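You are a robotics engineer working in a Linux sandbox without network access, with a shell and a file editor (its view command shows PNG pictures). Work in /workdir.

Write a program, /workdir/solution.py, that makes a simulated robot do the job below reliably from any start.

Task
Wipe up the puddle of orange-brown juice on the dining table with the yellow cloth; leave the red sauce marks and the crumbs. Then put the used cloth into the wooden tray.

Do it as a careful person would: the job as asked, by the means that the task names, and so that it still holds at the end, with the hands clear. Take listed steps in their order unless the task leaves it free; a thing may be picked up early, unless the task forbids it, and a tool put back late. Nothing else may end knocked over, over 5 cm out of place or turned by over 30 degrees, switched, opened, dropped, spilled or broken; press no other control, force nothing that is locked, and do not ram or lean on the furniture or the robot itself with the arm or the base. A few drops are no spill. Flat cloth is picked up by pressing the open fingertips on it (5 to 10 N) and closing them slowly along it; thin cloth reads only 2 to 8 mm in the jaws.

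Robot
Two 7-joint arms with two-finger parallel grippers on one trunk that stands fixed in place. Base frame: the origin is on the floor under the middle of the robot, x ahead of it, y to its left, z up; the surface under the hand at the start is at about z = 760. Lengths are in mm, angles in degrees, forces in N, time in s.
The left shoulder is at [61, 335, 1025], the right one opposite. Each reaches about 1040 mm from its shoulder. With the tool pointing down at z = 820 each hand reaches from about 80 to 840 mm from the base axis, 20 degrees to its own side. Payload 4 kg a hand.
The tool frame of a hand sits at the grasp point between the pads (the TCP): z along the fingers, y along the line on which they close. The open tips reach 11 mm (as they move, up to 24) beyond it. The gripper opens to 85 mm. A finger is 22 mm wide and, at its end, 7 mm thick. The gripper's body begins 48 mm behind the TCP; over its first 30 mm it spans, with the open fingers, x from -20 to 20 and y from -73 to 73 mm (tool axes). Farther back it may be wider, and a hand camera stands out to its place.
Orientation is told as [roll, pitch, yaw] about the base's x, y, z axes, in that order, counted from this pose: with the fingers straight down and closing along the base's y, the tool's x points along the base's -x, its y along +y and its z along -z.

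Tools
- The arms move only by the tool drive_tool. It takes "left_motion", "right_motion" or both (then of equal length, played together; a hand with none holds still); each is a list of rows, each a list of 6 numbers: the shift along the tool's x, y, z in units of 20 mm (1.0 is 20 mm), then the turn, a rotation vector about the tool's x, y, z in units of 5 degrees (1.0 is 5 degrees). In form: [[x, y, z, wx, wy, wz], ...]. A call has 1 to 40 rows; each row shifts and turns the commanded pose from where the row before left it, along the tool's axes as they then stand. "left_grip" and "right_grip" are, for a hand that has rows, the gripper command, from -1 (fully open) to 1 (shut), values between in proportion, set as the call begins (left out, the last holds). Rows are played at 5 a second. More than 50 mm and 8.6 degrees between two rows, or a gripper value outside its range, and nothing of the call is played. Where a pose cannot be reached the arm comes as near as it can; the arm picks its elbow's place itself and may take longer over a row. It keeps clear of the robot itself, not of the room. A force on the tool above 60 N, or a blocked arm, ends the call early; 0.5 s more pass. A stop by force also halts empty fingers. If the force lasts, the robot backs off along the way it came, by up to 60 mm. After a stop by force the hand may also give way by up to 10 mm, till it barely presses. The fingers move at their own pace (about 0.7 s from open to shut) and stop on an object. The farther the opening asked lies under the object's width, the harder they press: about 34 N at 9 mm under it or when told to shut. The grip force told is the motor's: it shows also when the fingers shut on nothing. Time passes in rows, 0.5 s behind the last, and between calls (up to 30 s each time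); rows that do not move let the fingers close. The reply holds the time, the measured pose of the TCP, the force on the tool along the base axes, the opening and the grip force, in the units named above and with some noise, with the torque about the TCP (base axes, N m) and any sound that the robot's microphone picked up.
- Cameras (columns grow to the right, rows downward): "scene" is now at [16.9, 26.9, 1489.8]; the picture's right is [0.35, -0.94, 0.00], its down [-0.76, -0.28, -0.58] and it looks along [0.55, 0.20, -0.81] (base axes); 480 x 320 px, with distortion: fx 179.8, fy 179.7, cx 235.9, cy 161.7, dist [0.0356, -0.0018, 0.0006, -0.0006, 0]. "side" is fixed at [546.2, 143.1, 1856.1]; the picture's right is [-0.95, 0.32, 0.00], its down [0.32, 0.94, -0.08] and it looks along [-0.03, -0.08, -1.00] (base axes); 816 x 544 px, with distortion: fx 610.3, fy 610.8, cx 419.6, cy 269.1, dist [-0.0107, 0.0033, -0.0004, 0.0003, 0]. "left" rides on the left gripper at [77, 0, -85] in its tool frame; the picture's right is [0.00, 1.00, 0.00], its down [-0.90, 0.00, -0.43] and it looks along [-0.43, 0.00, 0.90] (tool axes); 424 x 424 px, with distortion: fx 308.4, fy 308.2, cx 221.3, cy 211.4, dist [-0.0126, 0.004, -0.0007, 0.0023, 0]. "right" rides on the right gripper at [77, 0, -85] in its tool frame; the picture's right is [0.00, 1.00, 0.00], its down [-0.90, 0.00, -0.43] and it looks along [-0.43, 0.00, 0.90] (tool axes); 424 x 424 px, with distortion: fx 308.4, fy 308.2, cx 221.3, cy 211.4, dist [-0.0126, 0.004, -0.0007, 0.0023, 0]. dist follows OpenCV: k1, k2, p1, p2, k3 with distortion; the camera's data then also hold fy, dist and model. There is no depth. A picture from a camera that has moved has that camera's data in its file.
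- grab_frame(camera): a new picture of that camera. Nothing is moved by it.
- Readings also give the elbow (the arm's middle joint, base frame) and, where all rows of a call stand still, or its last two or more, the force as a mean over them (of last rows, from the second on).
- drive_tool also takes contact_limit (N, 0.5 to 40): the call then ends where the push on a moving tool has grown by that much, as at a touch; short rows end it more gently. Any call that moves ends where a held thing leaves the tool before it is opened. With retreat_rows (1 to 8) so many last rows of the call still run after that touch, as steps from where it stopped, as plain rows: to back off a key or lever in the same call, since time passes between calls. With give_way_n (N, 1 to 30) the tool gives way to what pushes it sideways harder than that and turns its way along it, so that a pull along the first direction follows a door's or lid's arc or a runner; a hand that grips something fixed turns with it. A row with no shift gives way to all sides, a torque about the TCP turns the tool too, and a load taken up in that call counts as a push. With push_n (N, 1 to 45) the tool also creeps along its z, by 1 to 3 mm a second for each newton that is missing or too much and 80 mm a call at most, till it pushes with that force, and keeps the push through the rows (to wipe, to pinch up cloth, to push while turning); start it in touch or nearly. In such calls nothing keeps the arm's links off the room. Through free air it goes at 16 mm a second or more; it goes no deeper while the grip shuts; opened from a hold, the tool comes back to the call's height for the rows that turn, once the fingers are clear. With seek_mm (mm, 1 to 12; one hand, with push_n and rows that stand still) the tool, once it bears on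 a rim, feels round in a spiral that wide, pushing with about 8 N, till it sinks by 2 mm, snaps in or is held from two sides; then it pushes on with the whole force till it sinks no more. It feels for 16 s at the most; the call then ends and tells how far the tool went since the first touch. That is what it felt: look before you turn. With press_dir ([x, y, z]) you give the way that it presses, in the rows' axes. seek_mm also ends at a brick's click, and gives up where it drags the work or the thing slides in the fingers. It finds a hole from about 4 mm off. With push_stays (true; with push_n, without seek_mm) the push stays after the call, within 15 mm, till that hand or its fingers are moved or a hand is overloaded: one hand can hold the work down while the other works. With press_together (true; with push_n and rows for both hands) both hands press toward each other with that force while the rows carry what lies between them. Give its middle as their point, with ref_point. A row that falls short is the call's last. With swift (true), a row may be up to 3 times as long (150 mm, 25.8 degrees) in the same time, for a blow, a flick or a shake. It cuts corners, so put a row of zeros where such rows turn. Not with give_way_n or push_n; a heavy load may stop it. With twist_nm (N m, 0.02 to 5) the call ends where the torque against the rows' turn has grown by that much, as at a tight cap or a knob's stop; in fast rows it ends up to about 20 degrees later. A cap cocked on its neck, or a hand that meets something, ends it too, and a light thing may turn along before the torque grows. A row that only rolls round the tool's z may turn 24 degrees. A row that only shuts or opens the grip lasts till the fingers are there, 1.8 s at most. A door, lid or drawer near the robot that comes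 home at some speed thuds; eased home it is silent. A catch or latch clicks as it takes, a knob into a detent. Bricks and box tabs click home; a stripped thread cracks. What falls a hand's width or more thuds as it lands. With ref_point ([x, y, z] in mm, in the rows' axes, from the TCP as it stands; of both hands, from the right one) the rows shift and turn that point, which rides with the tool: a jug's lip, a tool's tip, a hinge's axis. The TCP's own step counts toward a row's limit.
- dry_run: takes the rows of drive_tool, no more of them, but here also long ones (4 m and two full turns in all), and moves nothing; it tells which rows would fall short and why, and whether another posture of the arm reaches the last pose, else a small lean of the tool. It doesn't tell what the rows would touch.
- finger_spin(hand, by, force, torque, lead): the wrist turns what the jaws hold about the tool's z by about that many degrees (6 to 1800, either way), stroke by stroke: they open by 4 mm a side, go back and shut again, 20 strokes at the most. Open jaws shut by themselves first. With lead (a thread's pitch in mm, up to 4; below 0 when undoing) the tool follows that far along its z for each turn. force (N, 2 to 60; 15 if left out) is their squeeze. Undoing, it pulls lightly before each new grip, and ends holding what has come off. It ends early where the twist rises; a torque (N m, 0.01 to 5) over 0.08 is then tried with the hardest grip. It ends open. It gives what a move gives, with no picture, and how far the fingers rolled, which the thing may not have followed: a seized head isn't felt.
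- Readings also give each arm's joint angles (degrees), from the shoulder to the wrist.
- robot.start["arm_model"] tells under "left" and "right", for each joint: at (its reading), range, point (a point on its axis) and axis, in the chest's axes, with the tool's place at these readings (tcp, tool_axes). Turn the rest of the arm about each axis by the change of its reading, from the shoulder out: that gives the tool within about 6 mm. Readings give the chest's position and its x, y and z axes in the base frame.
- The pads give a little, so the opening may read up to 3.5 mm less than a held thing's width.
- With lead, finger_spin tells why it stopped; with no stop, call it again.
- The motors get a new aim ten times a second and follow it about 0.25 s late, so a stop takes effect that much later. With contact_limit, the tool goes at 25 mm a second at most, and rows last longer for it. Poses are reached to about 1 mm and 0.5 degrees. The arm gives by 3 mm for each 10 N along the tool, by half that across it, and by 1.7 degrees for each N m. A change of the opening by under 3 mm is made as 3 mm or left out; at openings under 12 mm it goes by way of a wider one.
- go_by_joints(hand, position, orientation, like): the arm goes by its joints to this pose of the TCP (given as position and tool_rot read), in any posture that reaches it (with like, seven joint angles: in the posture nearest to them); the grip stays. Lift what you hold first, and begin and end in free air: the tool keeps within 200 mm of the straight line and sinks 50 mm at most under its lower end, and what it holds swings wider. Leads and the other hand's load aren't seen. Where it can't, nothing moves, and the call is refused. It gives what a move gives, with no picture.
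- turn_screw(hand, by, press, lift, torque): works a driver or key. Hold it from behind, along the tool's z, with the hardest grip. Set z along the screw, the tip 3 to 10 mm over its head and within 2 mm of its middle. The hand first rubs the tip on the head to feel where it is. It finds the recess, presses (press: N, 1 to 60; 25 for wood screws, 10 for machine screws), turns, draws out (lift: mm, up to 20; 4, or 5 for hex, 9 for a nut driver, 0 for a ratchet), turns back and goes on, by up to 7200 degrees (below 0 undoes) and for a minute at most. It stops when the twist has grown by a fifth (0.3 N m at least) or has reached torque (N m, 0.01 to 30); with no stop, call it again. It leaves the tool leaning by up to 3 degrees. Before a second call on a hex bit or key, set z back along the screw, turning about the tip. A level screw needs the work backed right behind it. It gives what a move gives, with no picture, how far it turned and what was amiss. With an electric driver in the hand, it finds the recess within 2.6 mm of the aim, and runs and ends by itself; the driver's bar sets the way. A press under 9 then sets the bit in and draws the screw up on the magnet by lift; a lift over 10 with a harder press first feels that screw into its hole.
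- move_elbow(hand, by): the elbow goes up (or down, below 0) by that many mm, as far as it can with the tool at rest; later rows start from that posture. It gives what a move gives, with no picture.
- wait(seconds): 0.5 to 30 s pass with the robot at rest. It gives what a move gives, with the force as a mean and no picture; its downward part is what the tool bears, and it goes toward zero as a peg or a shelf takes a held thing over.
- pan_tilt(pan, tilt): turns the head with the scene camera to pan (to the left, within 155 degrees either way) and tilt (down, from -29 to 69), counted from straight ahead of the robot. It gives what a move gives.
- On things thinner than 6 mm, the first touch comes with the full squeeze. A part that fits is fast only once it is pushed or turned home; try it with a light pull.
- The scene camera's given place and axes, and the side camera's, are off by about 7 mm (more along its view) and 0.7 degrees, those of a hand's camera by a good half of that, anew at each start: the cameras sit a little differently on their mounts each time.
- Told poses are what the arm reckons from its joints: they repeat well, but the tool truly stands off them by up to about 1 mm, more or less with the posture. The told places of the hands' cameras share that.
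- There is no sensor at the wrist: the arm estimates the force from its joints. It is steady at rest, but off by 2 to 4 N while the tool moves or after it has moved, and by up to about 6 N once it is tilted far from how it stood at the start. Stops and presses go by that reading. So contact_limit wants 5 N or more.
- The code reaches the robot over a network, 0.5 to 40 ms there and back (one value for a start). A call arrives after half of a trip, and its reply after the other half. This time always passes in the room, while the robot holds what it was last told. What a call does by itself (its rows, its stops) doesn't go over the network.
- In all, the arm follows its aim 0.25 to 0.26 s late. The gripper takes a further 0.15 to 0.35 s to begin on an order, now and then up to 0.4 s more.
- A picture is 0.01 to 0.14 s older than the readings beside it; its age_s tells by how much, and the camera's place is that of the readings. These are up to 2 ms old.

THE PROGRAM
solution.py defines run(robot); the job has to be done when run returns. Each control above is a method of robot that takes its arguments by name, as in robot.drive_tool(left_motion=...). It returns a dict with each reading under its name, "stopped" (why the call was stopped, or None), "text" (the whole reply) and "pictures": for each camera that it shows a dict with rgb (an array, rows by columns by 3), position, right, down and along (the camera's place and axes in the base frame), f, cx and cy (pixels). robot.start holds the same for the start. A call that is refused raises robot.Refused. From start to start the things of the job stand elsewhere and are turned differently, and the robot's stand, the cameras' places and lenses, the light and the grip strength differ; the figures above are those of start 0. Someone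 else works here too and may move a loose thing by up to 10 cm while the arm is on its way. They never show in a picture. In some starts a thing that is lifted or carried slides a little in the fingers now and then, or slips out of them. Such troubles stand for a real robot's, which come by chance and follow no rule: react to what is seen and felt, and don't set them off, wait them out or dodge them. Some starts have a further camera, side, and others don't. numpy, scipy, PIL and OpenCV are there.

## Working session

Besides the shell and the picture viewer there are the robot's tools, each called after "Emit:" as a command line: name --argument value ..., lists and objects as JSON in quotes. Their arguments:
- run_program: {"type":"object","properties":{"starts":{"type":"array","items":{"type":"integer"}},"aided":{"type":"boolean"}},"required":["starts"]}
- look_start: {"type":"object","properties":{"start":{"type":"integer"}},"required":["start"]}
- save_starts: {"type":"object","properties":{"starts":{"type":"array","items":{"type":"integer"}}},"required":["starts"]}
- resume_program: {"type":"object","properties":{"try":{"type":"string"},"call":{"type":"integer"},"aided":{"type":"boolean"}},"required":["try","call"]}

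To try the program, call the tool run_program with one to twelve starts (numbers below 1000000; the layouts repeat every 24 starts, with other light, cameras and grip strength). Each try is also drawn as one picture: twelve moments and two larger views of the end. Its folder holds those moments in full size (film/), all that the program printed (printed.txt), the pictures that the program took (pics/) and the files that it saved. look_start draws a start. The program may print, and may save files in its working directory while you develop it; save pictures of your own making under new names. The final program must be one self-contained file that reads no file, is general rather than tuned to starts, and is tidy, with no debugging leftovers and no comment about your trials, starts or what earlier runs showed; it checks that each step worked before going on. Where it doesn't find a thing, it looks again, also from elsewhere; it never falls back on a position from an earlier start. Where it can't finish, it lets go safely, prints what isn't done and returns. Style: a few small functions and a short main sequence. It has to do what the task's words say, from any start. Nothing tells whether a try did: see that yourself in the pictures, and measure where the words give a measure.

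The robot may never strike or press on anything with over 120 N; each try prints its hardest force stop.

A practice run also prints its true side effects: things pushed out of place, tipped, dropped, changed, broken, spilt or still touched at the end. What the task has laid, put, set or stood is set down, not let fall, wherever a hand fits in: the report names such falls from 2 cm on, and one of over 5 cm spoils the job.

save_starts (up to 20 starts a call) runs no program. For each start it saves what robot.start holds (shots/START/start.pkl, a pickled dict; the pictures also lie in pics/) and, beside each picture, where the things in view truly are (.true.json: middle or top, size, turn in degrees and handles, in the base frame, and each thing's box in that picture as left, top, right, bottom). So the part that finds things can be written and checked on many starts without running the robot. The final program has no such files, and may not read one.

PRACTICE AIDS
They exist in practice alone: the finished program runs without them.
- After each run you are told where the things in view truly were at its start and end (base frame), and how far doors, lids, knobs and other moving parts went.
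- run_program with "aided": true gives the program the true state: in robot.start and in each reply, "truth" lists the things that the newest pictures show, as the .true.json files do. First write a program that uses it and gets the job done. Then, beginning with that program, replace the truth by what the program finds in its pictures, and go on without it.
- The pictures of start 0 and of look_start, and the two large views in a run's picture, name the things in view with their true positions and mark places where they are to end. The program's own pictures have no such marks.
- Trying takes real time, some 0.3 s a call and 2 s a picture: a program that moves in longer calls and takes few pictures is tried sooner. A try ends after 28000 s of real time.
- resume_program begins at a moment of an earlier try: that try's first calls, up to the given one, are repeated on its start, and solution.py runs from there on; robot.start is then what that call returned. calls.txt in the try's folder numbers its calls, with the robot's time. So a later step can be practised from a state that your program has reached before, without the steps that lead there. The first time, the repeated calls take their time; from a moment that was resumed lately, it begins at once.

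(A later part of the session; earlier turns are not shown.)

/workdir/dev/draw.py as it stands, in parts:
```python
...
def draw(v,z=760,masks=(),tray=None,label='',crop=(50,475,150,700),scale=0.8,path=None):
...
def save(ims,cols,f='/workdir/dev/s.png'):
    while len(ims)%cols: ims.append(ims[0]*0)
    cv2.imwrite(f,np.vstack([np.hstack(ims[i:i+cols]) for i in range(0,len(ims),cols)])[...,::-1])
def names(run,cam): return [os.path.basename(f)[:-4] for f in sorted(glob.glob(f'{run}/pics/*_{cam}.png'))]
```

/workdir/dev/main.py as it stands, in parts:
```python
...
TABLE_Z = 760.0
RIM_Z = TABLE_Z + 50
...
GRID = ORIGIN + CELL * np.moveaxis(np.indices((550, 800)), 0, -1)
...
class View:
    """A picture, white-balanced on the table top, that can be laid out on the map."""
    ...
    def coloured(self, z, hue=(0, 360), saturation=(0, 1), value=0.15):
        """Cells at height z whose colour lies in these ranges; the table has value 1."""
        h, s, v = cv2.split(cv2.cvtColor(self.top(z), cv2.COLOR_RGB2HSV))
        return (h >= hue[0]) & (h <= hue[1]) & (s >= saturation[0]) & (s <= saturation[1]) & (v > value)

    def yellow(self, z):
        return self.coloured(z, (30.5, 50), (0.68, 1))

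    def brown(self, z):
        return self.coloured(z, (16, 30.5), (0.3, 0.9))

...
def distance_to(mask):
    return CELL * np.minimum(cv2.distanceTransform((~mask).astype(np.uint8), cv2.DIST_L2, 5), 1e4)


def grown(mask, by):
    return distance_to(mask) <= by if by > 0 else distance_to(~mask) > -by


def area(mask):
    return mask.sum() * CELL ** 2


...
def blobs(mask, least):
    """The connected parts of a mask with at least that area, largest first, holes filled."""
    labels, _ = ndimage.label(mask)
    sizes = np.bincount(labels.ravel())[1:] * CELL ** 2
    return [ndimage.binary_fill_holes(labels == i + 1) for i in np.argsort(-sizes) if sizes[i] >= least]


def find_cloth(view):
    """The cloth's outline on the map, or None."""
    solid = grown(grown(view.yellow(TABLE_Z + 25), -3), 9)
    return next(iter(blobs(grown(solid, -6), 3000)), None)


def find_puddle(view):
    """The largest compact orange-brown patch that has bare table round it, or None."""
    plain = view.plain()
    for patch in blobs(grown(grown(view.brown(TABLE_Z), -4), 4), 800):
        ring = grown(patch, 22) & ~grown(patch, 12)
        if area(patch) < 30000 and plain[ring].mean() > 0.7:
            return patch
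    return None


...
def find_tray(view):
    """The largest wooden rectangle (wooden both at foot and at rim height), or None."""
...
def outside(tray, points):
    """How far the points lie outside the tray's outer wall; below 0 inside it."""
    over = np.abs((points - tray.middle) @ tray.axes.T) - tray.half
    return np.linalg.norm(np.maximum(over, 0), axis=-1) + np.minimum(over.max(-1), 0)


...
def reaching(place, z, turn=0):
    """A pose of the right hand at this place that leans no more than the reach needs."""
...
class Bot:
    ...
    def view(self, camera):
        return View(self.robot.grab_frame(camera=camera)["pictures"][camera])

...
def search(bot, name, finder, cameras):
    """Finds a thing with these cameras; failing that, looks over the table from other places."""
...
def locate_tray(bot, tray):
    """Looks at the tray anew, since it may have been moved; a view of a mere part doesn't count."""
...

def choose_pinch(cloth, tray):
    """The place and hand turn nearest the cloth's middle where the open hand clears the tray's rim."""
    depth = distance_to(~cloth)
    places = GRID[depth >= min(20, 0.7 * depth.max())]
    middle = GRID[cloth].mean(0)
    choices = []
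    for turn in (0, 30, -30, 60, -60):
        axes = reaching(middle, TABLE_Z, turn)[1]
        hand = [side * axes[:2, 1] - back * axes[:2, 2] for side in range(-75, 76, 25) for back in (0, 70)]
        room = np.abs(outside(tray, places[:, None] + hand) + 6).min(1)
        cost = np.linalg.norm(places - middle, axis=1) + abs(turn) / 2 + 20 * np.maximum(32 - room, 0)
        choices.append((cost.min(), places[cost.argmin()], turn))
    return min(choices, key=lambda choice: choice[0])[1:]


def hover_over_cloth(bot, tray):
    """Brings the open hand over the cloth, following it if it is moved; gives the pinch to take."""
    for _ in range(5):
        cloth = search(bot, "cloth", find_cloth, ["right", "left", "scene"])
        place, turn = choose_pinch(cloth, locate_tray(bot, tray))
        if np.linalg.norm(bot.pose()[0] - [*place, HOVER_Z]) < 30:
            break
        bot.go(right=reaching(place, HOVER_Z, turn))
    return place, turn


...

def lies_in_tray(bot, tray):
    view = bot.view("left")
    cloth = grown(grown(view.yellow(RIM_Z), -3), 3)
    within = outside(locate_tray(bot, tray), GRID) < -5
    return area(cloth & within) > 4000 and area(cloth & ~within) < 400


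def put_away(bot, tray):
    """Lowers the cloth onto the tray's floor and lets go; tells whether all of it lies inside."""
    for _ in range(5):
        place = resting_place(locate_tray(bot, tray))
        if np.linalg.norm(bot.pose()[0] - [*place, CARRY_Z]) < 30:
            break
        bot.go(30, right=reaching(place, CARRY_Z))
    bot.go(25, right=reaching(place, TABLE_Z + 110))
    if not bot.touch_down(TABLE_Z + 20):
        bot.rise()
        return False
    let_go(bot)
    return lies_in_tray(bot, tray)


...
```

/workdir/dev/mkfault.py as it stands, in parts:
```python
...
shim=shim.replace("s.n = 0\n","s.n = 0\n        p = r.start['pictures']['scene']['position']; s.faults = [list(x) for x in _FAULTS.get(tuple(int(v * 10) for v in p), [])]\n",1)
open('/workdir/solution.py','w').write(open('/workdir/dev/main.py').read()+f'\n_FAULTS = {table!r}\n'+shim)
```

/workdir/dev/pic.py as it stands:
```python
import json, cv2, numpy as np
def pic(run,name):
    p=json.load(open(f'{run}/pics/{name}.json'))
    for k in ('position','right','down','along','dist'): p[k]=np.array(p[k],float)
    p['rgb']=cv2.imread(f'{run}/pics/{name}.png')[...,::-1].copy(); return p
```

Emit:
run_program --starts '[21,10,16,1,4,7,3,11]' --aided true

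```text
start 21: the program ran to its end; ended at 139 s after 71 calls; force stops 0; side effects: none; picture: runs/007_start21/film.png
truly, at the start (base frame, mm): wiping cloth middle [733.0, -253.0, 777.0], its own corners [[769.0, -142.0, 761.0], [811.0, -265.0, 761.0], [695.0, -354.0, 761.0], [593.0, -218.0, 761.0]], 30% lying open; wooden tray middle [627.0, 218.0, 791.0], turned -20.0 degrees; sponge middle [630.0, -425.0, 776.0]
truly, at the end (base frame, mm): wiping cloth middle [642.0, 229.0, 791.0], its own corners [[618.0, 217.0, 771.0], [722.0, 277.0, 772.0], [666.0, 242.0, 770.0], [589.0, 214.0, 771.0]], 15% lying open; wooden tray middle [627.0, 218.0, 791.0], turned -20.0 degrees; sponge middle [630.0, -425.0, 776.0]
truly, parts that move: tomato ketchup bottle flip lid turns from 0 (shut) to 150 (open) degrees: -0 at the start, -0 to -0 on the way, -0 at the end; spray trigger turns from 0 (shut) to 20 (open) degrees: -0 at the start, -0 to -0 on the way, -0 at the end
EMULATED DROP ['pick_up_cloth/rise/go', 0, 0.6, 0] [719.6, -254.0, 950.7] 0.0
The juice is wiped up.
The cloth lies in the tray.

start 10: the program ran to its end; ended at 140 s after 75 calls; force stops 0; side effects: none; picture: runs/007_start10/film.png
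truly, at the start (base frame, mm): wiping cloth middle [783.0, -153.0, 777.0], its own corners [[819.0, -42.0, 761.0], [861.0, -165.0, 761.0], [745.0, -253.0, 761.0], [643.0, -118.0, 761.0]], 30% lying open; wooden tray middle [610.0, 232.0, 791.0], turned 106.0 degrees; sponge middle [680.0, -325.0, 776.0]
truly, at the end (base frame, mm): wiping cloth middle [638.0, 246.0, 793.0], its own corners [[637.0, 247.0, 784.0], [713.0, 225.0, 770.0], [616.0, 244.0, 770.0], [615.0, 246.0, 770.0]], 13% lying open; wooden tray middle [610.0, 232.0, 791.0], turned 106.0 degrees; sponge middle [680.0, -325.0, 776.0]
truly, parts that move: tomato ketchup bottle flip lid turns from 0 (shut) to 150 (open) degrees: -0 at the start, -0 to -0 on the way, -0 at the end; spray trigger turns from 0 (shut) to 20 (open) degrees: -0 at the start, -0 to -0 on the way, -0 at the end
EMULATED DROP ['wipe_puddle/wipe/go', 0, 1.0, 0] [694.0, -138.4, 1039.4] 0.0
The cloth slipped out of the fingers.
The juice is wiped up.
The cloth lies in the tray.

start 16: the program ran to its end; ended at 151 s after 80 calls; force stops 0; side effects: none; picture: runs/007_start16/film.png
truly, at the start (base frame, mm): wiping cloth middle [783.0, -203.0, 777.0], its own corners [[819.0, -92.0, 761.0], [861.0, -215.0, 761.0], [745.0, -304.0, 761.0], [643.0, -168.0, 761.0]], 30% lying open; wooden tray middle [708.0, 100.0, 791.0], turned 9.0 degrees; sponge middle [680.0, -375.0, 776.0]
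truly, at the end (base frame, mm): wiping cloth middle [704.0, 100.0, 790.0], its own corners [[698.0, 184.0, 770.0], [753.0, 66.0, 772.0], [728.0, 83.0, 770.0], [701.0, 102.0, 770.0]], 16% lying open; wooden tray middle [708.0, 100.0, 791.0], turned 9.0 degrees; sponge middle [680.0, -375.0, 776.0]
truly, parts that move: tomato ketchup bottle flip lid turns from 0 (shut) to 150 (open) degrees: -0 at the start, -0 to -0 on the way, -0 at the end
EMULATED DROP ['wipe_puddle/wipe', 0, 0.6, 4] [518.2, -197.5, 862.7] 0.0
The cloth slipped out of the fingers.
The juice is wiped up.
The cloth lies in the tray.

start 1: the program ran to its end; ended at 170 s after 85 calls; force stops 0; side effects: none; picture: runs/007_start1/film.png
truly, at the start (base frame, mm): wiping cloth middle [783.0, -253.0, 777.0], its own corners [[819.0, -142.0, 761.0], [861.0, -265.0, 761.0], [745.0, -353.0, 761.0], [643.0, -218.0, 761.0]], 30% lying open; wooden tray middle [697.0, 181.0, 791.0], turned -175.0 degrees
truly, at the end (base frame, mm): wiping cloth middle [698.0, 173.0, 789.0], its own corners [[680.0, 186.0, 770.0], [700.0, 253.0, 770.0], [689.0, 193.0, 779.0], [654.0, 144.0, 771.0]], 13% lying open; wooden tray middle [697.0, 181.0, 791.0], turned -175.0 degrees; sponge middle [680.0, -425.0, 776.0]
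truly, parts that move: tomato ketchup bottle flip lid turns from 0 (shut) to 150 (open) degrees: -0 at the start, -0 to -0 on the way, -0 at the end; spray trigger turns from 0 (shut) to 20 (open) degrees: -0 at the start, -0 to -0 on the way, -0 at the end
EMULATED DROP ['wipe_puddle/wipe/rise/go', 0, 0.8, 0] [473.0, -379.4, 991.4] 0.0
The cloth slipped out of the fingers.
The juice is wiped up.
The cloth lies in the tray.

start 4: the program ran to its end; ended at 137 s after 71 calls; force stops 0; side effects: none; picture: runs/007_start4/film.png
truly, at the start (base frame, mm): wiping cloth middle [733.0, -253.0, 777.0], its own corners [[769.0, -142.0, 761.0], [811.0, -265.0, 761.0], [695.0, -354.0, 761.0], [593.0, -218.0, 761.0]], 30% lying open; wooden tray middle [624.0, 138.0, 791.0], turned 139.0 degrees; sponge middle [630.0, -425.0, 776.0]
truly, at the end (base frame, mm): wiping cloth middle [655.0, 157.0, 794.0], its own corners [[628.0, 192.0, 770.0], [709.0, 108.0, 770.0], [646.0, 169.0, 774.0], [644.0, 143.0, 773.0]], 16% lying open; wooden tray middle [624.0, 138.0, 791.0], turned 139.0 degrees; sponge middle [630.0, -425.0, 776.0]
truly, parts that move: tomato ketchup bottle flip lid turns from 0 (shut) to 150 (open) degrees: -0 at the start, -0 to -0 on the way, -0 at the end; spray trigger turns from 0 (shut) to 20 (open) degrees: -0 at the start, -0 to -0 on the way, -0 at the end
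EMULATED DROP ['put_away/go', 0, 0.5, 0] [652.1, -60.8, 1040.1] 0.0
The cloth slipped out of the fingers.
The juice is wiped up.
The cloth lies in the tray.

start 7: the program ran to its end; ended at 137 s after 71 calls; force stops 0; side effects: none; picture: runs/007_start7/film.png
truly, at the start (base frame, mm): wiping cloth middle [783.0, -203.0, 777.0], its own corners [[819.0, -92.0, 761.0], [861.0, -215.0, 761.0], [745.0, -304.0, 761.0], [643.0, -168.0, 761.0]], 30% lying open; wooden tray middle [707.0, 129.0, 791.0], turned -178.0 degrees
truly, at the end (base frame, mm): wiping cloth middle [720.0, 135.0, 792.0], its own corners [[719.0, 118.0, 770.0], [727.0, 122.0, 771.0], [745.0, 113.0, 771.0], [721.0, 147.0, 773.0]], 13% lying open; wooden tray middle [707.0, 129.0, 791.0], turned -178.0 degrees; sponge middle [680.0, -375.0, 776.0]
truly, parts that move: tomato ketchup bottle flip lid turns from 0 (shut) to 150 (open) degrees: -0 at the start, -0 to -0 on the way, -0 at the end; spray trigger turns from 0 (shut) to 20 (open) degrees: -0 at the start, -0 to -0 on the way, -0 at the end
EMULATED DROP ['put_away/go', 0, 0.35, 0] [714.6, -95.4, 1039.7] 0.0
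The cloth slipped out of the fingers.
The juice is wiped up.
The cloth lies in the tray.

start 3: the program ran to its end; ended at 137 s after 82 calls; force stops 0; side effects: none; picture: runs/007_start3/film.png
truly, at the start (base frame, mm): wiping cloth middle [833.0, -203.0, 777.0], its own corners [[869.0, -92.0, 761.0], [911.0, -215.0, 761.0], [795.0, -304.0, 761.0], [693.0, -168.0, 761.0]], 30% lying open; wooden tray middle [778.0, 289.0, 791.0], turned 2.0 degrees
truly, at the end (base frame, mm): wiping cloth middle [761.0, 81.0, 778.0], its own corners [[712.0, 130.0, 761.0], [805.0, 89.0, 761.0], [777.0, 108.0, 766.0], [703.0, 68.0, 762.0]], 17% lying open; wooden tray middle [778.0, 289.0, 791.0], turned 2.0 degrees; spray head middle [1120.0, 12.0, 882.0], turned -90.0 degrees; spray trigger middle [1120.0, 45.0, 950.0], turned to -0.0 degrees (shut 0.0, open 20.0); spray bottle middle [1120.0, 0.0, 852.0], turned -90.0 degrees
truly, parts that move: tomato ketchup bottle flip lid turns from 0 (shut) to 150 (open) degrees: -0 at the start, -0 to -0 on the way, -0 at the end; spray trigger turns from 0 (shut) to 20 (open) degrees: -0 at the start, -0 to -0 on the way, -0 at the end
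EMULATED DROP ['put_away/go', 0, 0.7, 0] [736.7, 107.1, 1039.9] 0.0
The cloth slipped out of the fingers.
Stopped: a hand can't reach its place.
The juice is wiped up.
Not done: the cloth is not in the tray.

start 11: the program ran to its end; ended at 128 s after 72 calls; force stops 0; side effects: none; picture: runs/007_start11/film.png
truly, at the start (base frame, mm): wiping cloth middle [733.0, -153.0, 777.0], its own corners [[769.0, -42.0, 761.0], [811.0, -165.0, 761.0], [695.0, -254.0, 761.0], [593.0, -118.0, 761.0]], 30% lying open; wooden tray middle [769.0, 294.0, 791.0], turned 100.0 degrees; sponge middle [630.0, -325.0, 776.0]
truly, at the end (base frame, mm): wiping cloth middle [768.0, 217.0, 788.0], its own corners [[723.0, 195.0, 799.0], [754.0, 258.0, 770.0], [708.0, 176.0, 770.0], [790.0, 237.0, 792.0]], 15% lying open; wooden tray middle [769.0, 294.0, 791.0], turned 100.0 degrees; sponge middle [630.0, -325.0, 776.0]
truly, parts that move: tomato ketchup bottle flip lid turns from 0 (shut) to 150 (open) degrees: -0 at the start, -0 to -0 on the way, -0 at the end; spray trigger turns from 0 (shut) to 20 (open) degrees: -0 at the start, -0 to -0 on the way, -0 at the end
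EMULATED DROP ['put_away/go', 0, 1.0, 0] [775.4, 212.0, 1040.4] 0.0
The cloth slipped out of the fingers.
The juice is wiped up.
The cloth lies in the tray.
```

```bash
cd /workdir && echo "== 3"; sed -n '41,200p' runs/007_start3/log.txt | cut -c1-260; echo "== 1"; sed -n '33,200p' runs/007_start1/log.txt | grep -v " pic " | cut -c1-200
```

```text
== 3
#39 pic left put_away/locate_tray/search
#40 t85.4 put_away/go R[737 107 1040|-3 40 -150] F[1 2 1] w0.0 STOP emulated: the held thing left the tool
#41 t86.2 let_go R[736 107 1046|-3 40 -150] F[1 2 1] w0.0
#42 t88.7 let_go/grip R[737 107 1046|-3 40 -150] F[1 2 1] w85.3
#43 t90.4 let_go R[700 81 1120|-3 40 -150] F[-0 2 0] w85.3
#44 t91.8 let_go R[700 82 1040|0 26 -147] F[0 1 1] w85.3
#45 pic right pick_up_cloth/hover_over_cloth/search
#46 pic left pick_up_cloth/hover_over_cloth/locate_tray/search
#47 t95.1 pick_up_cloth/hover_over_cloth/go R[783 86 954|-2 58 -94] F[3 1 2] w85.3
#48 pic right pick_up_cloth/hover_over_cloth/search
#49 pic left pick_up_cloth/hover_over_cloth/locate_tray/search
#50 t97.4 pick_up_cloth/go R[774 96 860|0 60 -89] F[3 1 2] w85.3
#51 pic right pick_up_cloth
#52 t98.3 pick_up_cloth/touch_down R[775 96 860|1 60 -89] F[3 1 2] w85.3
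#53 t99.2 pick_up_cloth/let_go R[774 96 866|1 60 -89] F[3 1 2] w85.3
#54 t100.9 pick_up_cloth/let_go/grip R[774 96 866|1 60 -89] F[3 1 2] w85.3
#55 t102.7 pick_up_cloth/let_go R[775 36 921|0 60 -89] F[3 0 2] w85.3
#56 t105.2 pick_up_cloth/let_go R[775 35 1039|-0 32 -153] F[-0 1 2] w85.3
#57 pic right pick_up_cloth/hover_over_cloth/search
#58 pic left pick_up_cloth/hover_over_cloth/locate_tray/search
#59 t109.4 pick_up_cloth/hover_over_cloth/go R[795 88 959|-2 57 -98] F[4 1 2] w85.3
#60 pic right pick_up_cloth/hover_over_cloth/search
#61 pic left pick_up_cloth/hover_over_cloth/locate_tray/search
#62 t111.3 pick_up_cloth/go R[779 95 871|0 60 -90] F[4 1 1] w85.3
#63 pic right pick_up_cloth
#64 t116.1 pick_up_cloth/touch_down R[776 92 783|0 60 -90] F[3 1 2] w85.3
#65 t116.8 pick_up_cloth/let_go R[777 93 790|0 60 -90] F[2 1 4] w85.3
#66 t119.3 pick_up_cloth/let_go/grip R[776 94 789|0 60 -90] F[3 1 3] w85.3
#67 t121.0 pick_up_cloth/let_go R[775 34 844|0 60 -90] F[3 1 2] w85.3
#68 t123.4 pick_up_cloth/let_go R[777 32 1040|0 32 -153] F[1 1 1] w85.3
#69 pic right pick_up_cloth/hover_over_cloth/search
#70 pic left pick_up_cloth/hover_over_cloth/locate_tray/search
#71 t126.7 pick_up_cloth/hover_over_cloth/go R[767 88 951|0 60 -89] F[2 1 2] w85.3
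#72 pic right pick_up_cloth/hover_over_cloth/search
#73 pic left pick_up_cloth/hover_over_cloth/locate_tray/search
#74 t128.2 pick_up_cloth/go R[773 94 910|0 60 -89] F[2 1 2] w85.3
#75 t129.1 pick_up_cloth/go R[774 96 893|0 60 -89] F[3 1 2] w85.3
#76 t129.9 pick_up_cloth/go R[776 98 883|1 60 -88] F[4 0 4] w85.3
#77 t130.7 give_up/let_go R[776 98 889|1 60 -88] F[2 1 2] w85.3
#78 t132.4 give_up/let_go/grip R[776 98 889|1 60 -88] F[2 0 2] w85.3
#79 t134.1 give_up/let_go R[776 38 944|1 60 -89] F[3 0 2] w85.3
#80 t136.6 give_up/let_go R[776 36 1041|0 34 -152] F[0 1 1] w85.3
== 1
#32 t68.4 wipe_puddle/wipe/rise/go R[474 -380 844|0 -0 -160] F[1 -0 -0] w4.8
#33 t75.2 wipe_puddle/wipe/rise/go R[473 -379 991|0 0 -179] F[2 -2 -0] w0.0 STOP emulated: the held thing left the tool
#34 t76.0 let_go R[473 -380 997|0 0 -179] F[-1 -1 -2] w0.0
#35 t78.7 let_go/grip R[473 -380 997|0 0 -179] F[-1 -1 -2] w84.8
#36 t80.4 let_go R[473 -379 1088|0 0 -179] F[-0 -1 -1] w84.8
#37 t81.4 let_go R[473 -379 1040|0 0 174] F[1 -2 -1] w84.8
#40 t83.8 pick_up_cloth/hover_over_cloth/go R[486 -412 950|-0 0 170] F[0 -0 -2] w84.8
#43 t85.7 pick_up_cloth/go R[486 -398 860|0 -0 171] F[-1 -0 -3] w84.8
#45 t90.2 pick_up_cloth/touch_down R[486 -398 780|0 -0 171] F[1 -1 -1] w85.1 STOP touch
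#46 t92.3 pick_up_cloth/grip R[490 -396 783|-0 0 172] F[5 1 7] w58.9
#47 t95.5 pick_up_cloth/grip R[488 -397 789|0 0 171] F[1 -3 10] w25.3
#48 t98.2 pick_up_cloth/grip R[488 -398 790|0 0 171] F[2 -3 7] w8.8
#49 t99.4 pick_up_cloth/rise/go R[486 -397 847|0 -0 172] F[2 -2 -1] w8.3
#50 t101.7 pick_up_cloth/rise/go R[486 -398 1040|0 -0 171] F[1 -2 -2] w8.3
#51 t106.1 wipe_puddle/look_at_puddle/go R[725 -265 1041|-0 10 -174] F[2 0 -2] w8.3 L[416 -84 1096]
#54 t110.1 wipe_puddle/look_at_puddle/go R[725 -265 1041|-0 10 -174] F[-1 0 -1] w8.3 L[478 468 1147]
juice raw 0.0
#56 t112.3 wipe_puddle/wipe/go R[686 -226 1040|-0 4 -170] F[2 -2 -1] w8.3
#58 t114.9 wipe_puddle/wipe/go R[685 -226 830|-0 -0 -168] F[1 -3 -1] w8.3
#59 t117.5 wipe_puddle/wipe/touch_down R[686 -226 792|-0 -0 -168] F[1 -2 4] w8.3 STOP touch
#60 t121.5 wipe_puddle/wipe R[448 -201 790|0 0 -168] F[0 -4 11] w8.3
#61 t125.8 wipe_puddle/wipe R[687 -249 790|-0 0 -168] F[0 1 5] w8.3
#62 t129.7 wipe_puddle/wipe R[449 -229 790|0 -0 -168] F[1 -6 8] w8.3
#63 t133.3 wipe_puddle/wipe R[686 -224 790|0 0 -167] F[-0 0 7] w8.3
#64 t134.4 wipe_puddle/wipe/rise/go R[686 -225 846|-0 -0 -168] F[0 -2 -2] w8.3
#65 t136.6 wipe_puddle/wipe/rise/go R[686 -225 1040|0 4 -170] F[1 -2 -1] w8.3
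#66 t140.3 wipe_remains/look_at_puddle/go R[725 -266 1040|-0 10 -174] F[-1 -2 -2] w8.3 L[417 -88 1096]
#69 t145.1 wipe_remains/look_at_puddle/go R[725 -266 1040|-0 10 -174] F[-0 -1 -0] w8.3 L[477 469 1144]
juice raw 0.0
#72 t151.3 put_away/go R[696 181 1039|0 34 -141] F[1 -2 -0] w8.0
#74 t153.8 put_away/go R[691 182 871|0 26 -140] F[2 -1 -3] w8.0
#75 t155.7 put_away/touch_down R[691 182 848|0 26 -141] F[0 0 -1] w8.0 STOP touch
#76 t158.5 put_away/touch_down R[692 182 805|0 26 -141] F[0 -4 1] w8.0 STOP touch
#77 t160.0 put_away/let_go R[691 182 809|0 26 -141] F[2 -1 -3] w8.0
#78 t162.5 put_away/let_go/grip R[691 182 809|0 26 -141] F[1 -1 -3] w85.1
#79 t164.3 put_away/let_go R[668 163 893|0 26 -141] F[1 0 -2] w85.1
#80 t166.2 put_away/let_go R[668 164 1039|0 30 -141] F[-1 -1 0] w85.1
#83 t170.2 go R[463 -336 1146|-0 37 -147] F[1 -1 -0] w85.1
```

View /workdir/runs/007_start3/film.png

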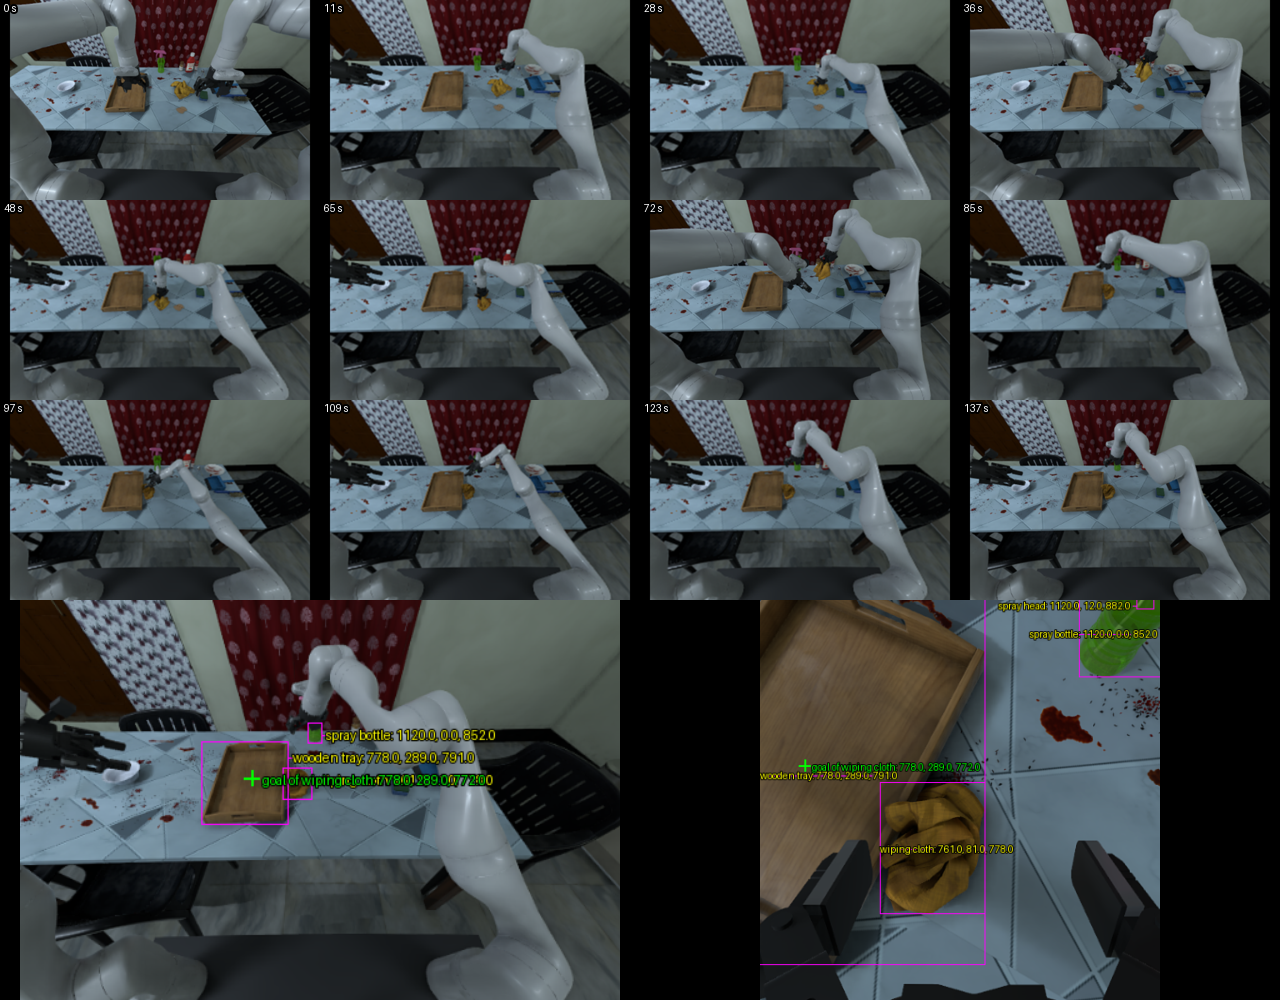

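```bash
cd /workdir && python3 - <<'E'
p='dev/main.py'; s=open(p).read()
old=s[s.index('def choose_pinch'):s.index('def hover_over_cloth')]
new='''def choose_pinch(cloth, tray):
    """The place and hand turn nearest the cloth's middle where the open hand clears the tray's rim."""
    depth = distance_to(~cloth)
    places = GRID[depth >= min(20, 0.7 * depth.max())]
    middle = GRID[cloth].mean(0)
    choices = []
    for turn in range(-45, 46, 15):
        axes = reaching(middle, TABLE_Z, turn)[1]
        lean = np.degrees(np.arccos(np.clip(-axes[2, 2], -1, 1)))
        if turn == 0 or lean < 45:
            hand = [side * axes[:2, 1] - back * axes[:2, 2] for side in range(-75, 76, 25) for back in (0, 70)]
            room = np.abs(outside(tray, places[:, None] + hand) + 6).min(1)
            cost = np.linalg.norm(places - middle, axis=1) + abs(turn) / 2 + lean + 10 * np.maximum(28 - room, 0)
            choices.append((cost.min(), places[cost.argmin()], turn))
    return min(choices, key=lambda choice: choice[0])[1:]


'''
s=s.replace(old,new); open(p,'w').write(s)
E
cat > dev/t7.py <<'E'
import sys,re; sys.path.insert(0,'/workdir/dev')
from draw import *
ims=[]
for run in sys.argv[1:]:
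    s=int(run.split('start')[1]); L=names(run,'left'); tray=M.find_tray(M.View(pic(run,L[1])))
    lines=open(run+'/log.txt').read().split('\n'); pics=[l for l in lines if ' pic right' in l]
    R=names(run,'right')[1:]
    seen=0
    for l,n in list(zip(pics,R))[4:6]:
        v=M.View(pic(run,n)); c=M.find_cloth(v)
        if c is None: print(s,n,'none'); continue
        place,turn=M.choose_pinch(c,tray); axes=M.reaching(place,760,turn)[1]
        print(s,n,place,turn,np.degrees(np.arccos(-axes[2,2])).round())
        i,j=np.argwhere(c).mean(0).astype(int)
        ims.append(draw(v,785,[(c,(0,255,255))],tray,f'{s} {turn}',crop=(i-75,i+75,j-75,j+75),scale=2,path=np.array([place-42*axes[:2,1],place+42*axes[:2,1]])))
save(ims,4)
E
python3 dev/t7.py runs/007_start3 runs/007_start4 runs/007_start7 runs/007_start11 runs/007_start16 runs/007_start10
```

```text
3 060_right [804.  70.] 30 36.0
3 063_right [790.  88.] 45 50.0
4 060_right [ 642. -114.] 30 0.0
4 064_right [ 646. -110.] 30 0.0
7 060_right [746. -96.] 30 6.0
7 063_right [746. -96.] 30 6.0
11 060_right [776. 284.] 0 54.0
11 064_right [784. 288.] 0 58.0
16 045_right [ 560. -200.] 0 0.0
16 048_right [ 566. -198.] 0 0.0
10 039_right [ 700. -142.] 0 0.0
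10 042_right [ 704. -142.] 0 0.0
```

View /workdir/dev/s.png

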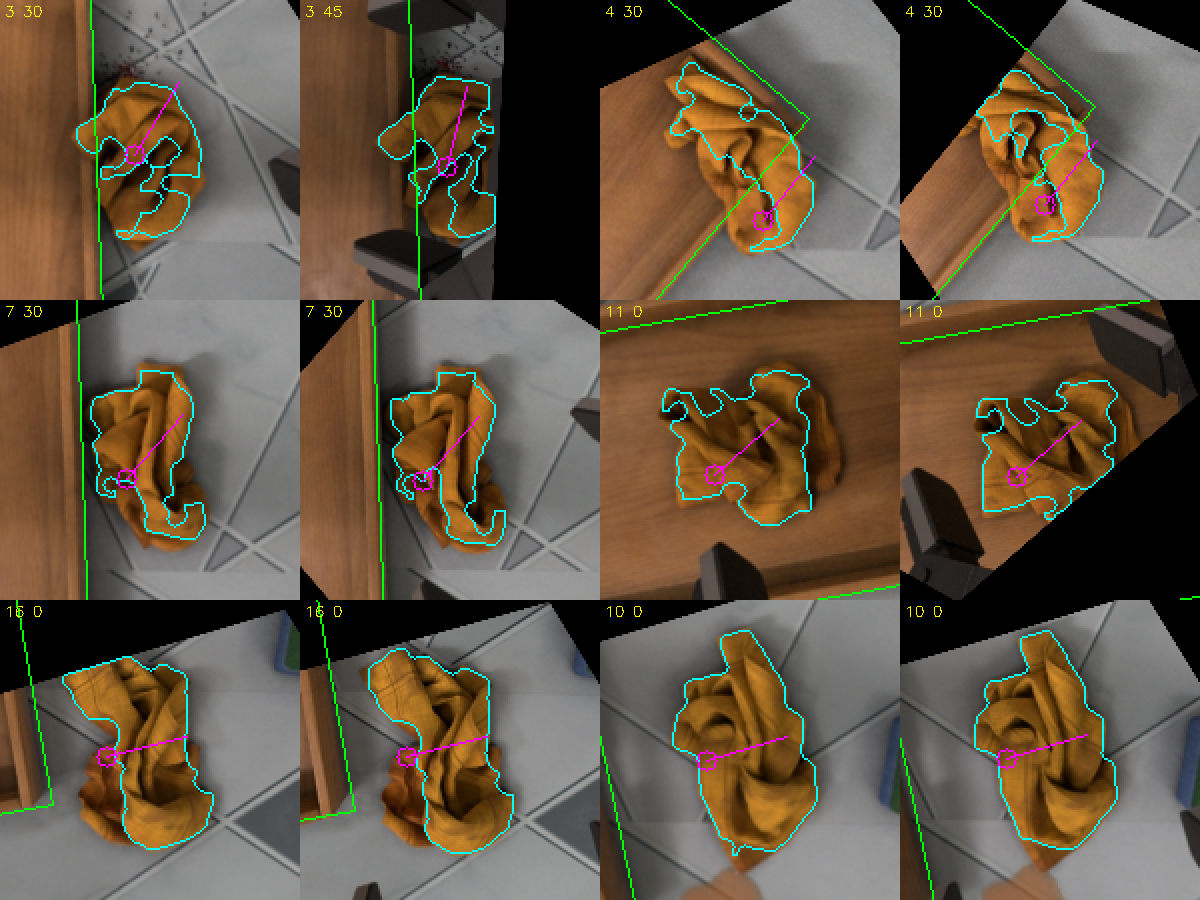

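```bash
cd /workdir && cat > dev/t8.py <<'E'
import sys,re; sys.path.insert(0,'/workdir/dev')
from draw import *
ims=[]
items=[('runs/007_start3','060_right'),('runs/007_start4','060_right'),('runs/007_start11','060_right'),('runs/007_start16','045_right')]
for r in ['runs/006_start88','runs/006_start82','runs/006_start91','runs/005_start59','runs/005_start51','runs/006_start87']:
    items.append((r,names(r,'left')[-1]))
for run,n in items:
    v=M.View(pic(run,n)); c=M.find_cloth(v); i,j=np.argwhere(c).mean(0).astype(int)
    top=v.top(785)[i-75:i+75,j-75:j+75][::-1,::-1].copy()
    h,s,val=cv2.split(cv2.cvtColor(top,cv2.COLOR_RGB2HSV))
    a=np.clip(top*140,0,255).astype('u1')
    b=cv2.applyColorMap(np.clip((s-0.5)/0.5*255,0,255).astype('u1'),cv2.COLORMAP_JET)[...,::-1]
    ims.append(cv2.resize(np.hstack([a,b]),None,fx=1.6,fy=1.6))
save(ims,3)
E
python3 dev/t8.py
```

```text
(no output)
```

View /workdir/dev/s.png

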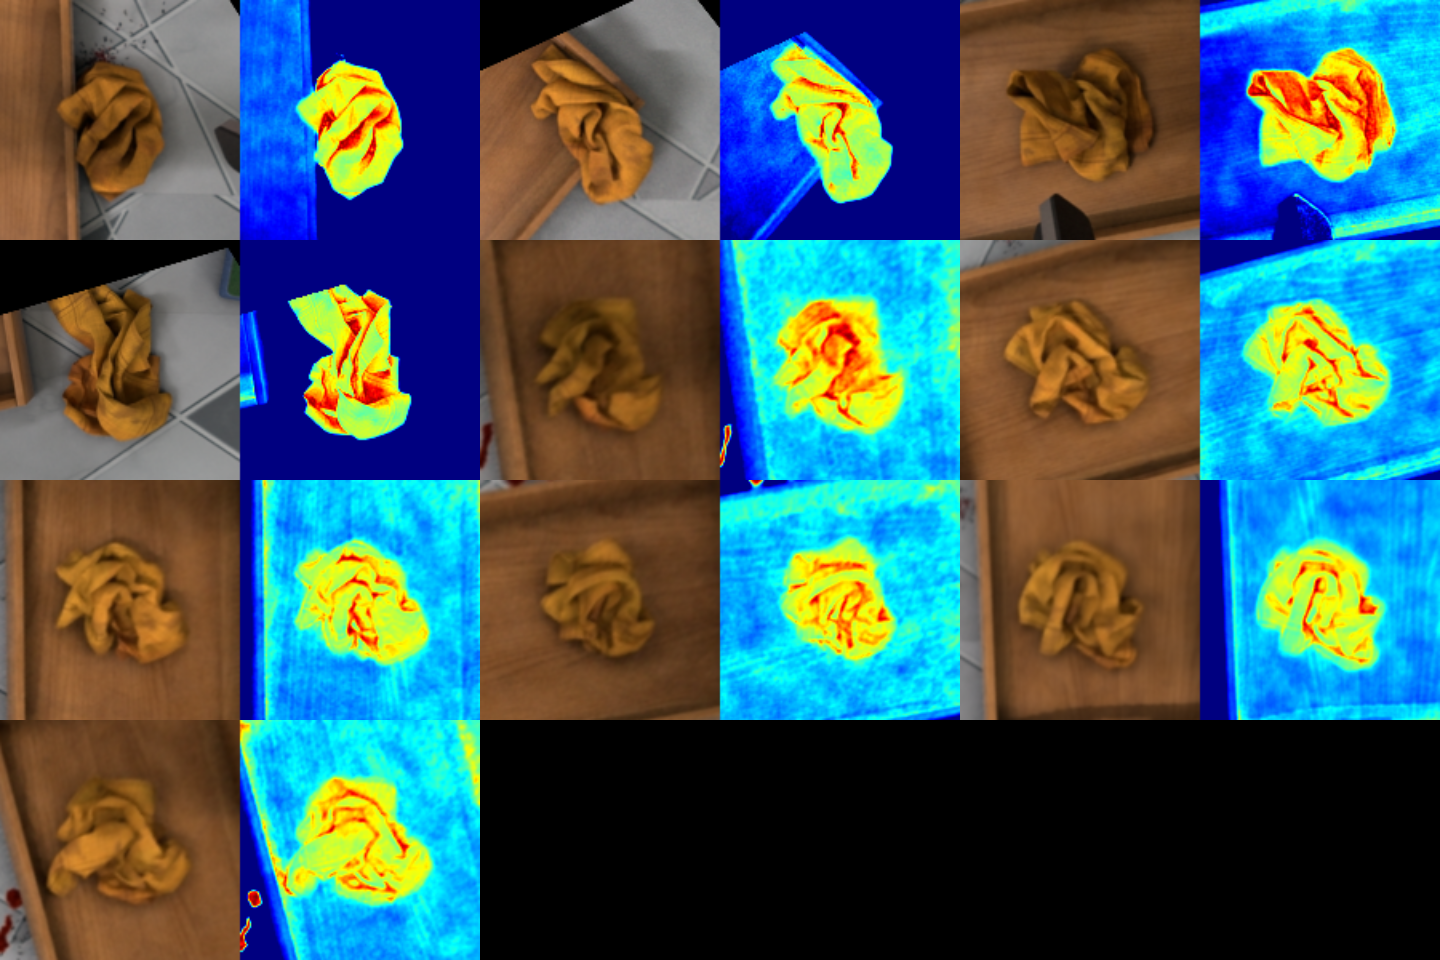

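```bash
cd /workdir && python3 - <<'E'
p='dev/main.py'; s=open(p).read()
s=s.replace('''    def yellow(self, z):
        return self.coloured(z, (30.5, 50), (0.68, 1))
''','''    def yellow(self, z):
        """Dry cloth, and next to it wet cloth, which has the hue of wood but a fuller colour."""
        dry = self.coloured(z, (30.5, 50), (0.68, 1))
        return dry | self.coloured(z, (18, 50), (0.76, 1)) & grown(grown(dry, -4), 50)
''')
old=s[s.index('def find_cloth'):s.index('def find_puddle')]
s=s.replace(old,'''def find_cloth(view, z=TABLE_Z + 25):
    """The cloth's outline on the map, or None."""
    solid = grown(grown(view.yellow(z), -3), 9)
    return next(iter(blobs(grown(solid, -6), 3000)), None)


''')
old=s[s.index('def lies_in_tray'):s.index('def put_away')]
s=s.replace(old,'''def lies_in_tray(bot, tray):
    cloth = search(bot, "cloth", lambda view: find_cloth(view, RIM_Z), ["left", "right"])
    return area(cloth & (outside(locate_tray(bot, tray), GRID) > -5)) < 400


''')
open(p,'w').write(s)
E
cat > dev/t9.py <<'E'
import sys,re; sys.path.insert(0,'/workdir/dev')
from draw import *
ims=[]
for run in sorted(glob.glob('runs/00[5-7]_*')):
    s=int(run.split('start')[1]); L=names(run,'left'); v=M.View(pic(run,L[-1])); tray=M.find_tray(M.View(pic(run,L[1]))); c=M.find_cloth(v,M.RIM_Z)
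    if c is None: print(s,None); continue
    o=M.outside(tray,M.GRID); print(s,M.area(c),M.area(c&(o>-5)),round(o[c].max()),end=' | ')
    i,j=np.argwhere(c).mean(0).astype(int)
    ims.append(draw(v,M.RIM_Z,[(c,(0,255,255))],tray,f'{s}',crop=(i-75,i+75,j-75,j+75),scale=1.2))
save(ims,8)
E
python3 dev/t9.py; cp dev/s.png dev/s2.png; python3 dev/t7.py runs/007_start3 runs/007_start4 runs/007_start7 runs/007_start11 runs/007_start16 runs/007_start10
```

```text
49 14048.0 0.0 -34 | 50 15416.0 0.0 -50 | 51 15288.0 0.0 -39 | 52 15200.0 0.0 -76 | 54 15864.0 0.0 -85 | 58 None
59 13452.0 0.0 -80 | 60 17708.0 0.0 -58 | 64 38004.0 38004.0 564 | 66 19552.0 0.0 -76 | 70 15352.0 0.0 -54 | 71 17048.0 0.0 -69 | 77 11596.0 0.0 -55 | 79 15672.0 0.0 -35 | 80 14832.0 0.0 -74 | 81 15664.0 0.0 -76 | 82 15984.0 0.0 -67 | 85 16560.0 0.0 -46 | 86 17604.0 0.0 -75 | 87 18008.0 0.0 -6 | 88 17708.0 0.0 -36 | 89 11552.0 0.0 -49 | 91 15800.0 0.0 -46 | 92 14844.0 0.0 -46 | 1 12308.0 0.0 -72 | 10 12148.0 0.0 -69 | 11 13828.0 0.0 -48 | 16 17444.0 0.0 -51 | 21 15772.0 0.0 -48 | 3 10224.0 10224.0 87 | 4 14268.0 0.0 -48 | 7 14392.0 0.0 -66 | 3 060_right [764.  68.] 30 26.0
3 063_right [762.  88.] 45 38.0
4 060_right [ 644. -110.] 30 0.0
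4 064_right [ 644. -110.] 30 0.0
7 060_right [736. -96.] 30 4.0
7 063_right [736. -96.] 30 4.0
11 060_right [780. 274.] 0 54.0
11 064_right [788. 284.] 0 58.0
16 045_right [ 552. -196.] 0 0.0
16 048_right [ 558. -194.] 0 0.0
10 039_right [ 698. -142.] 0 0.0
10 042_right [ 700. -142.] 0 0.0
```

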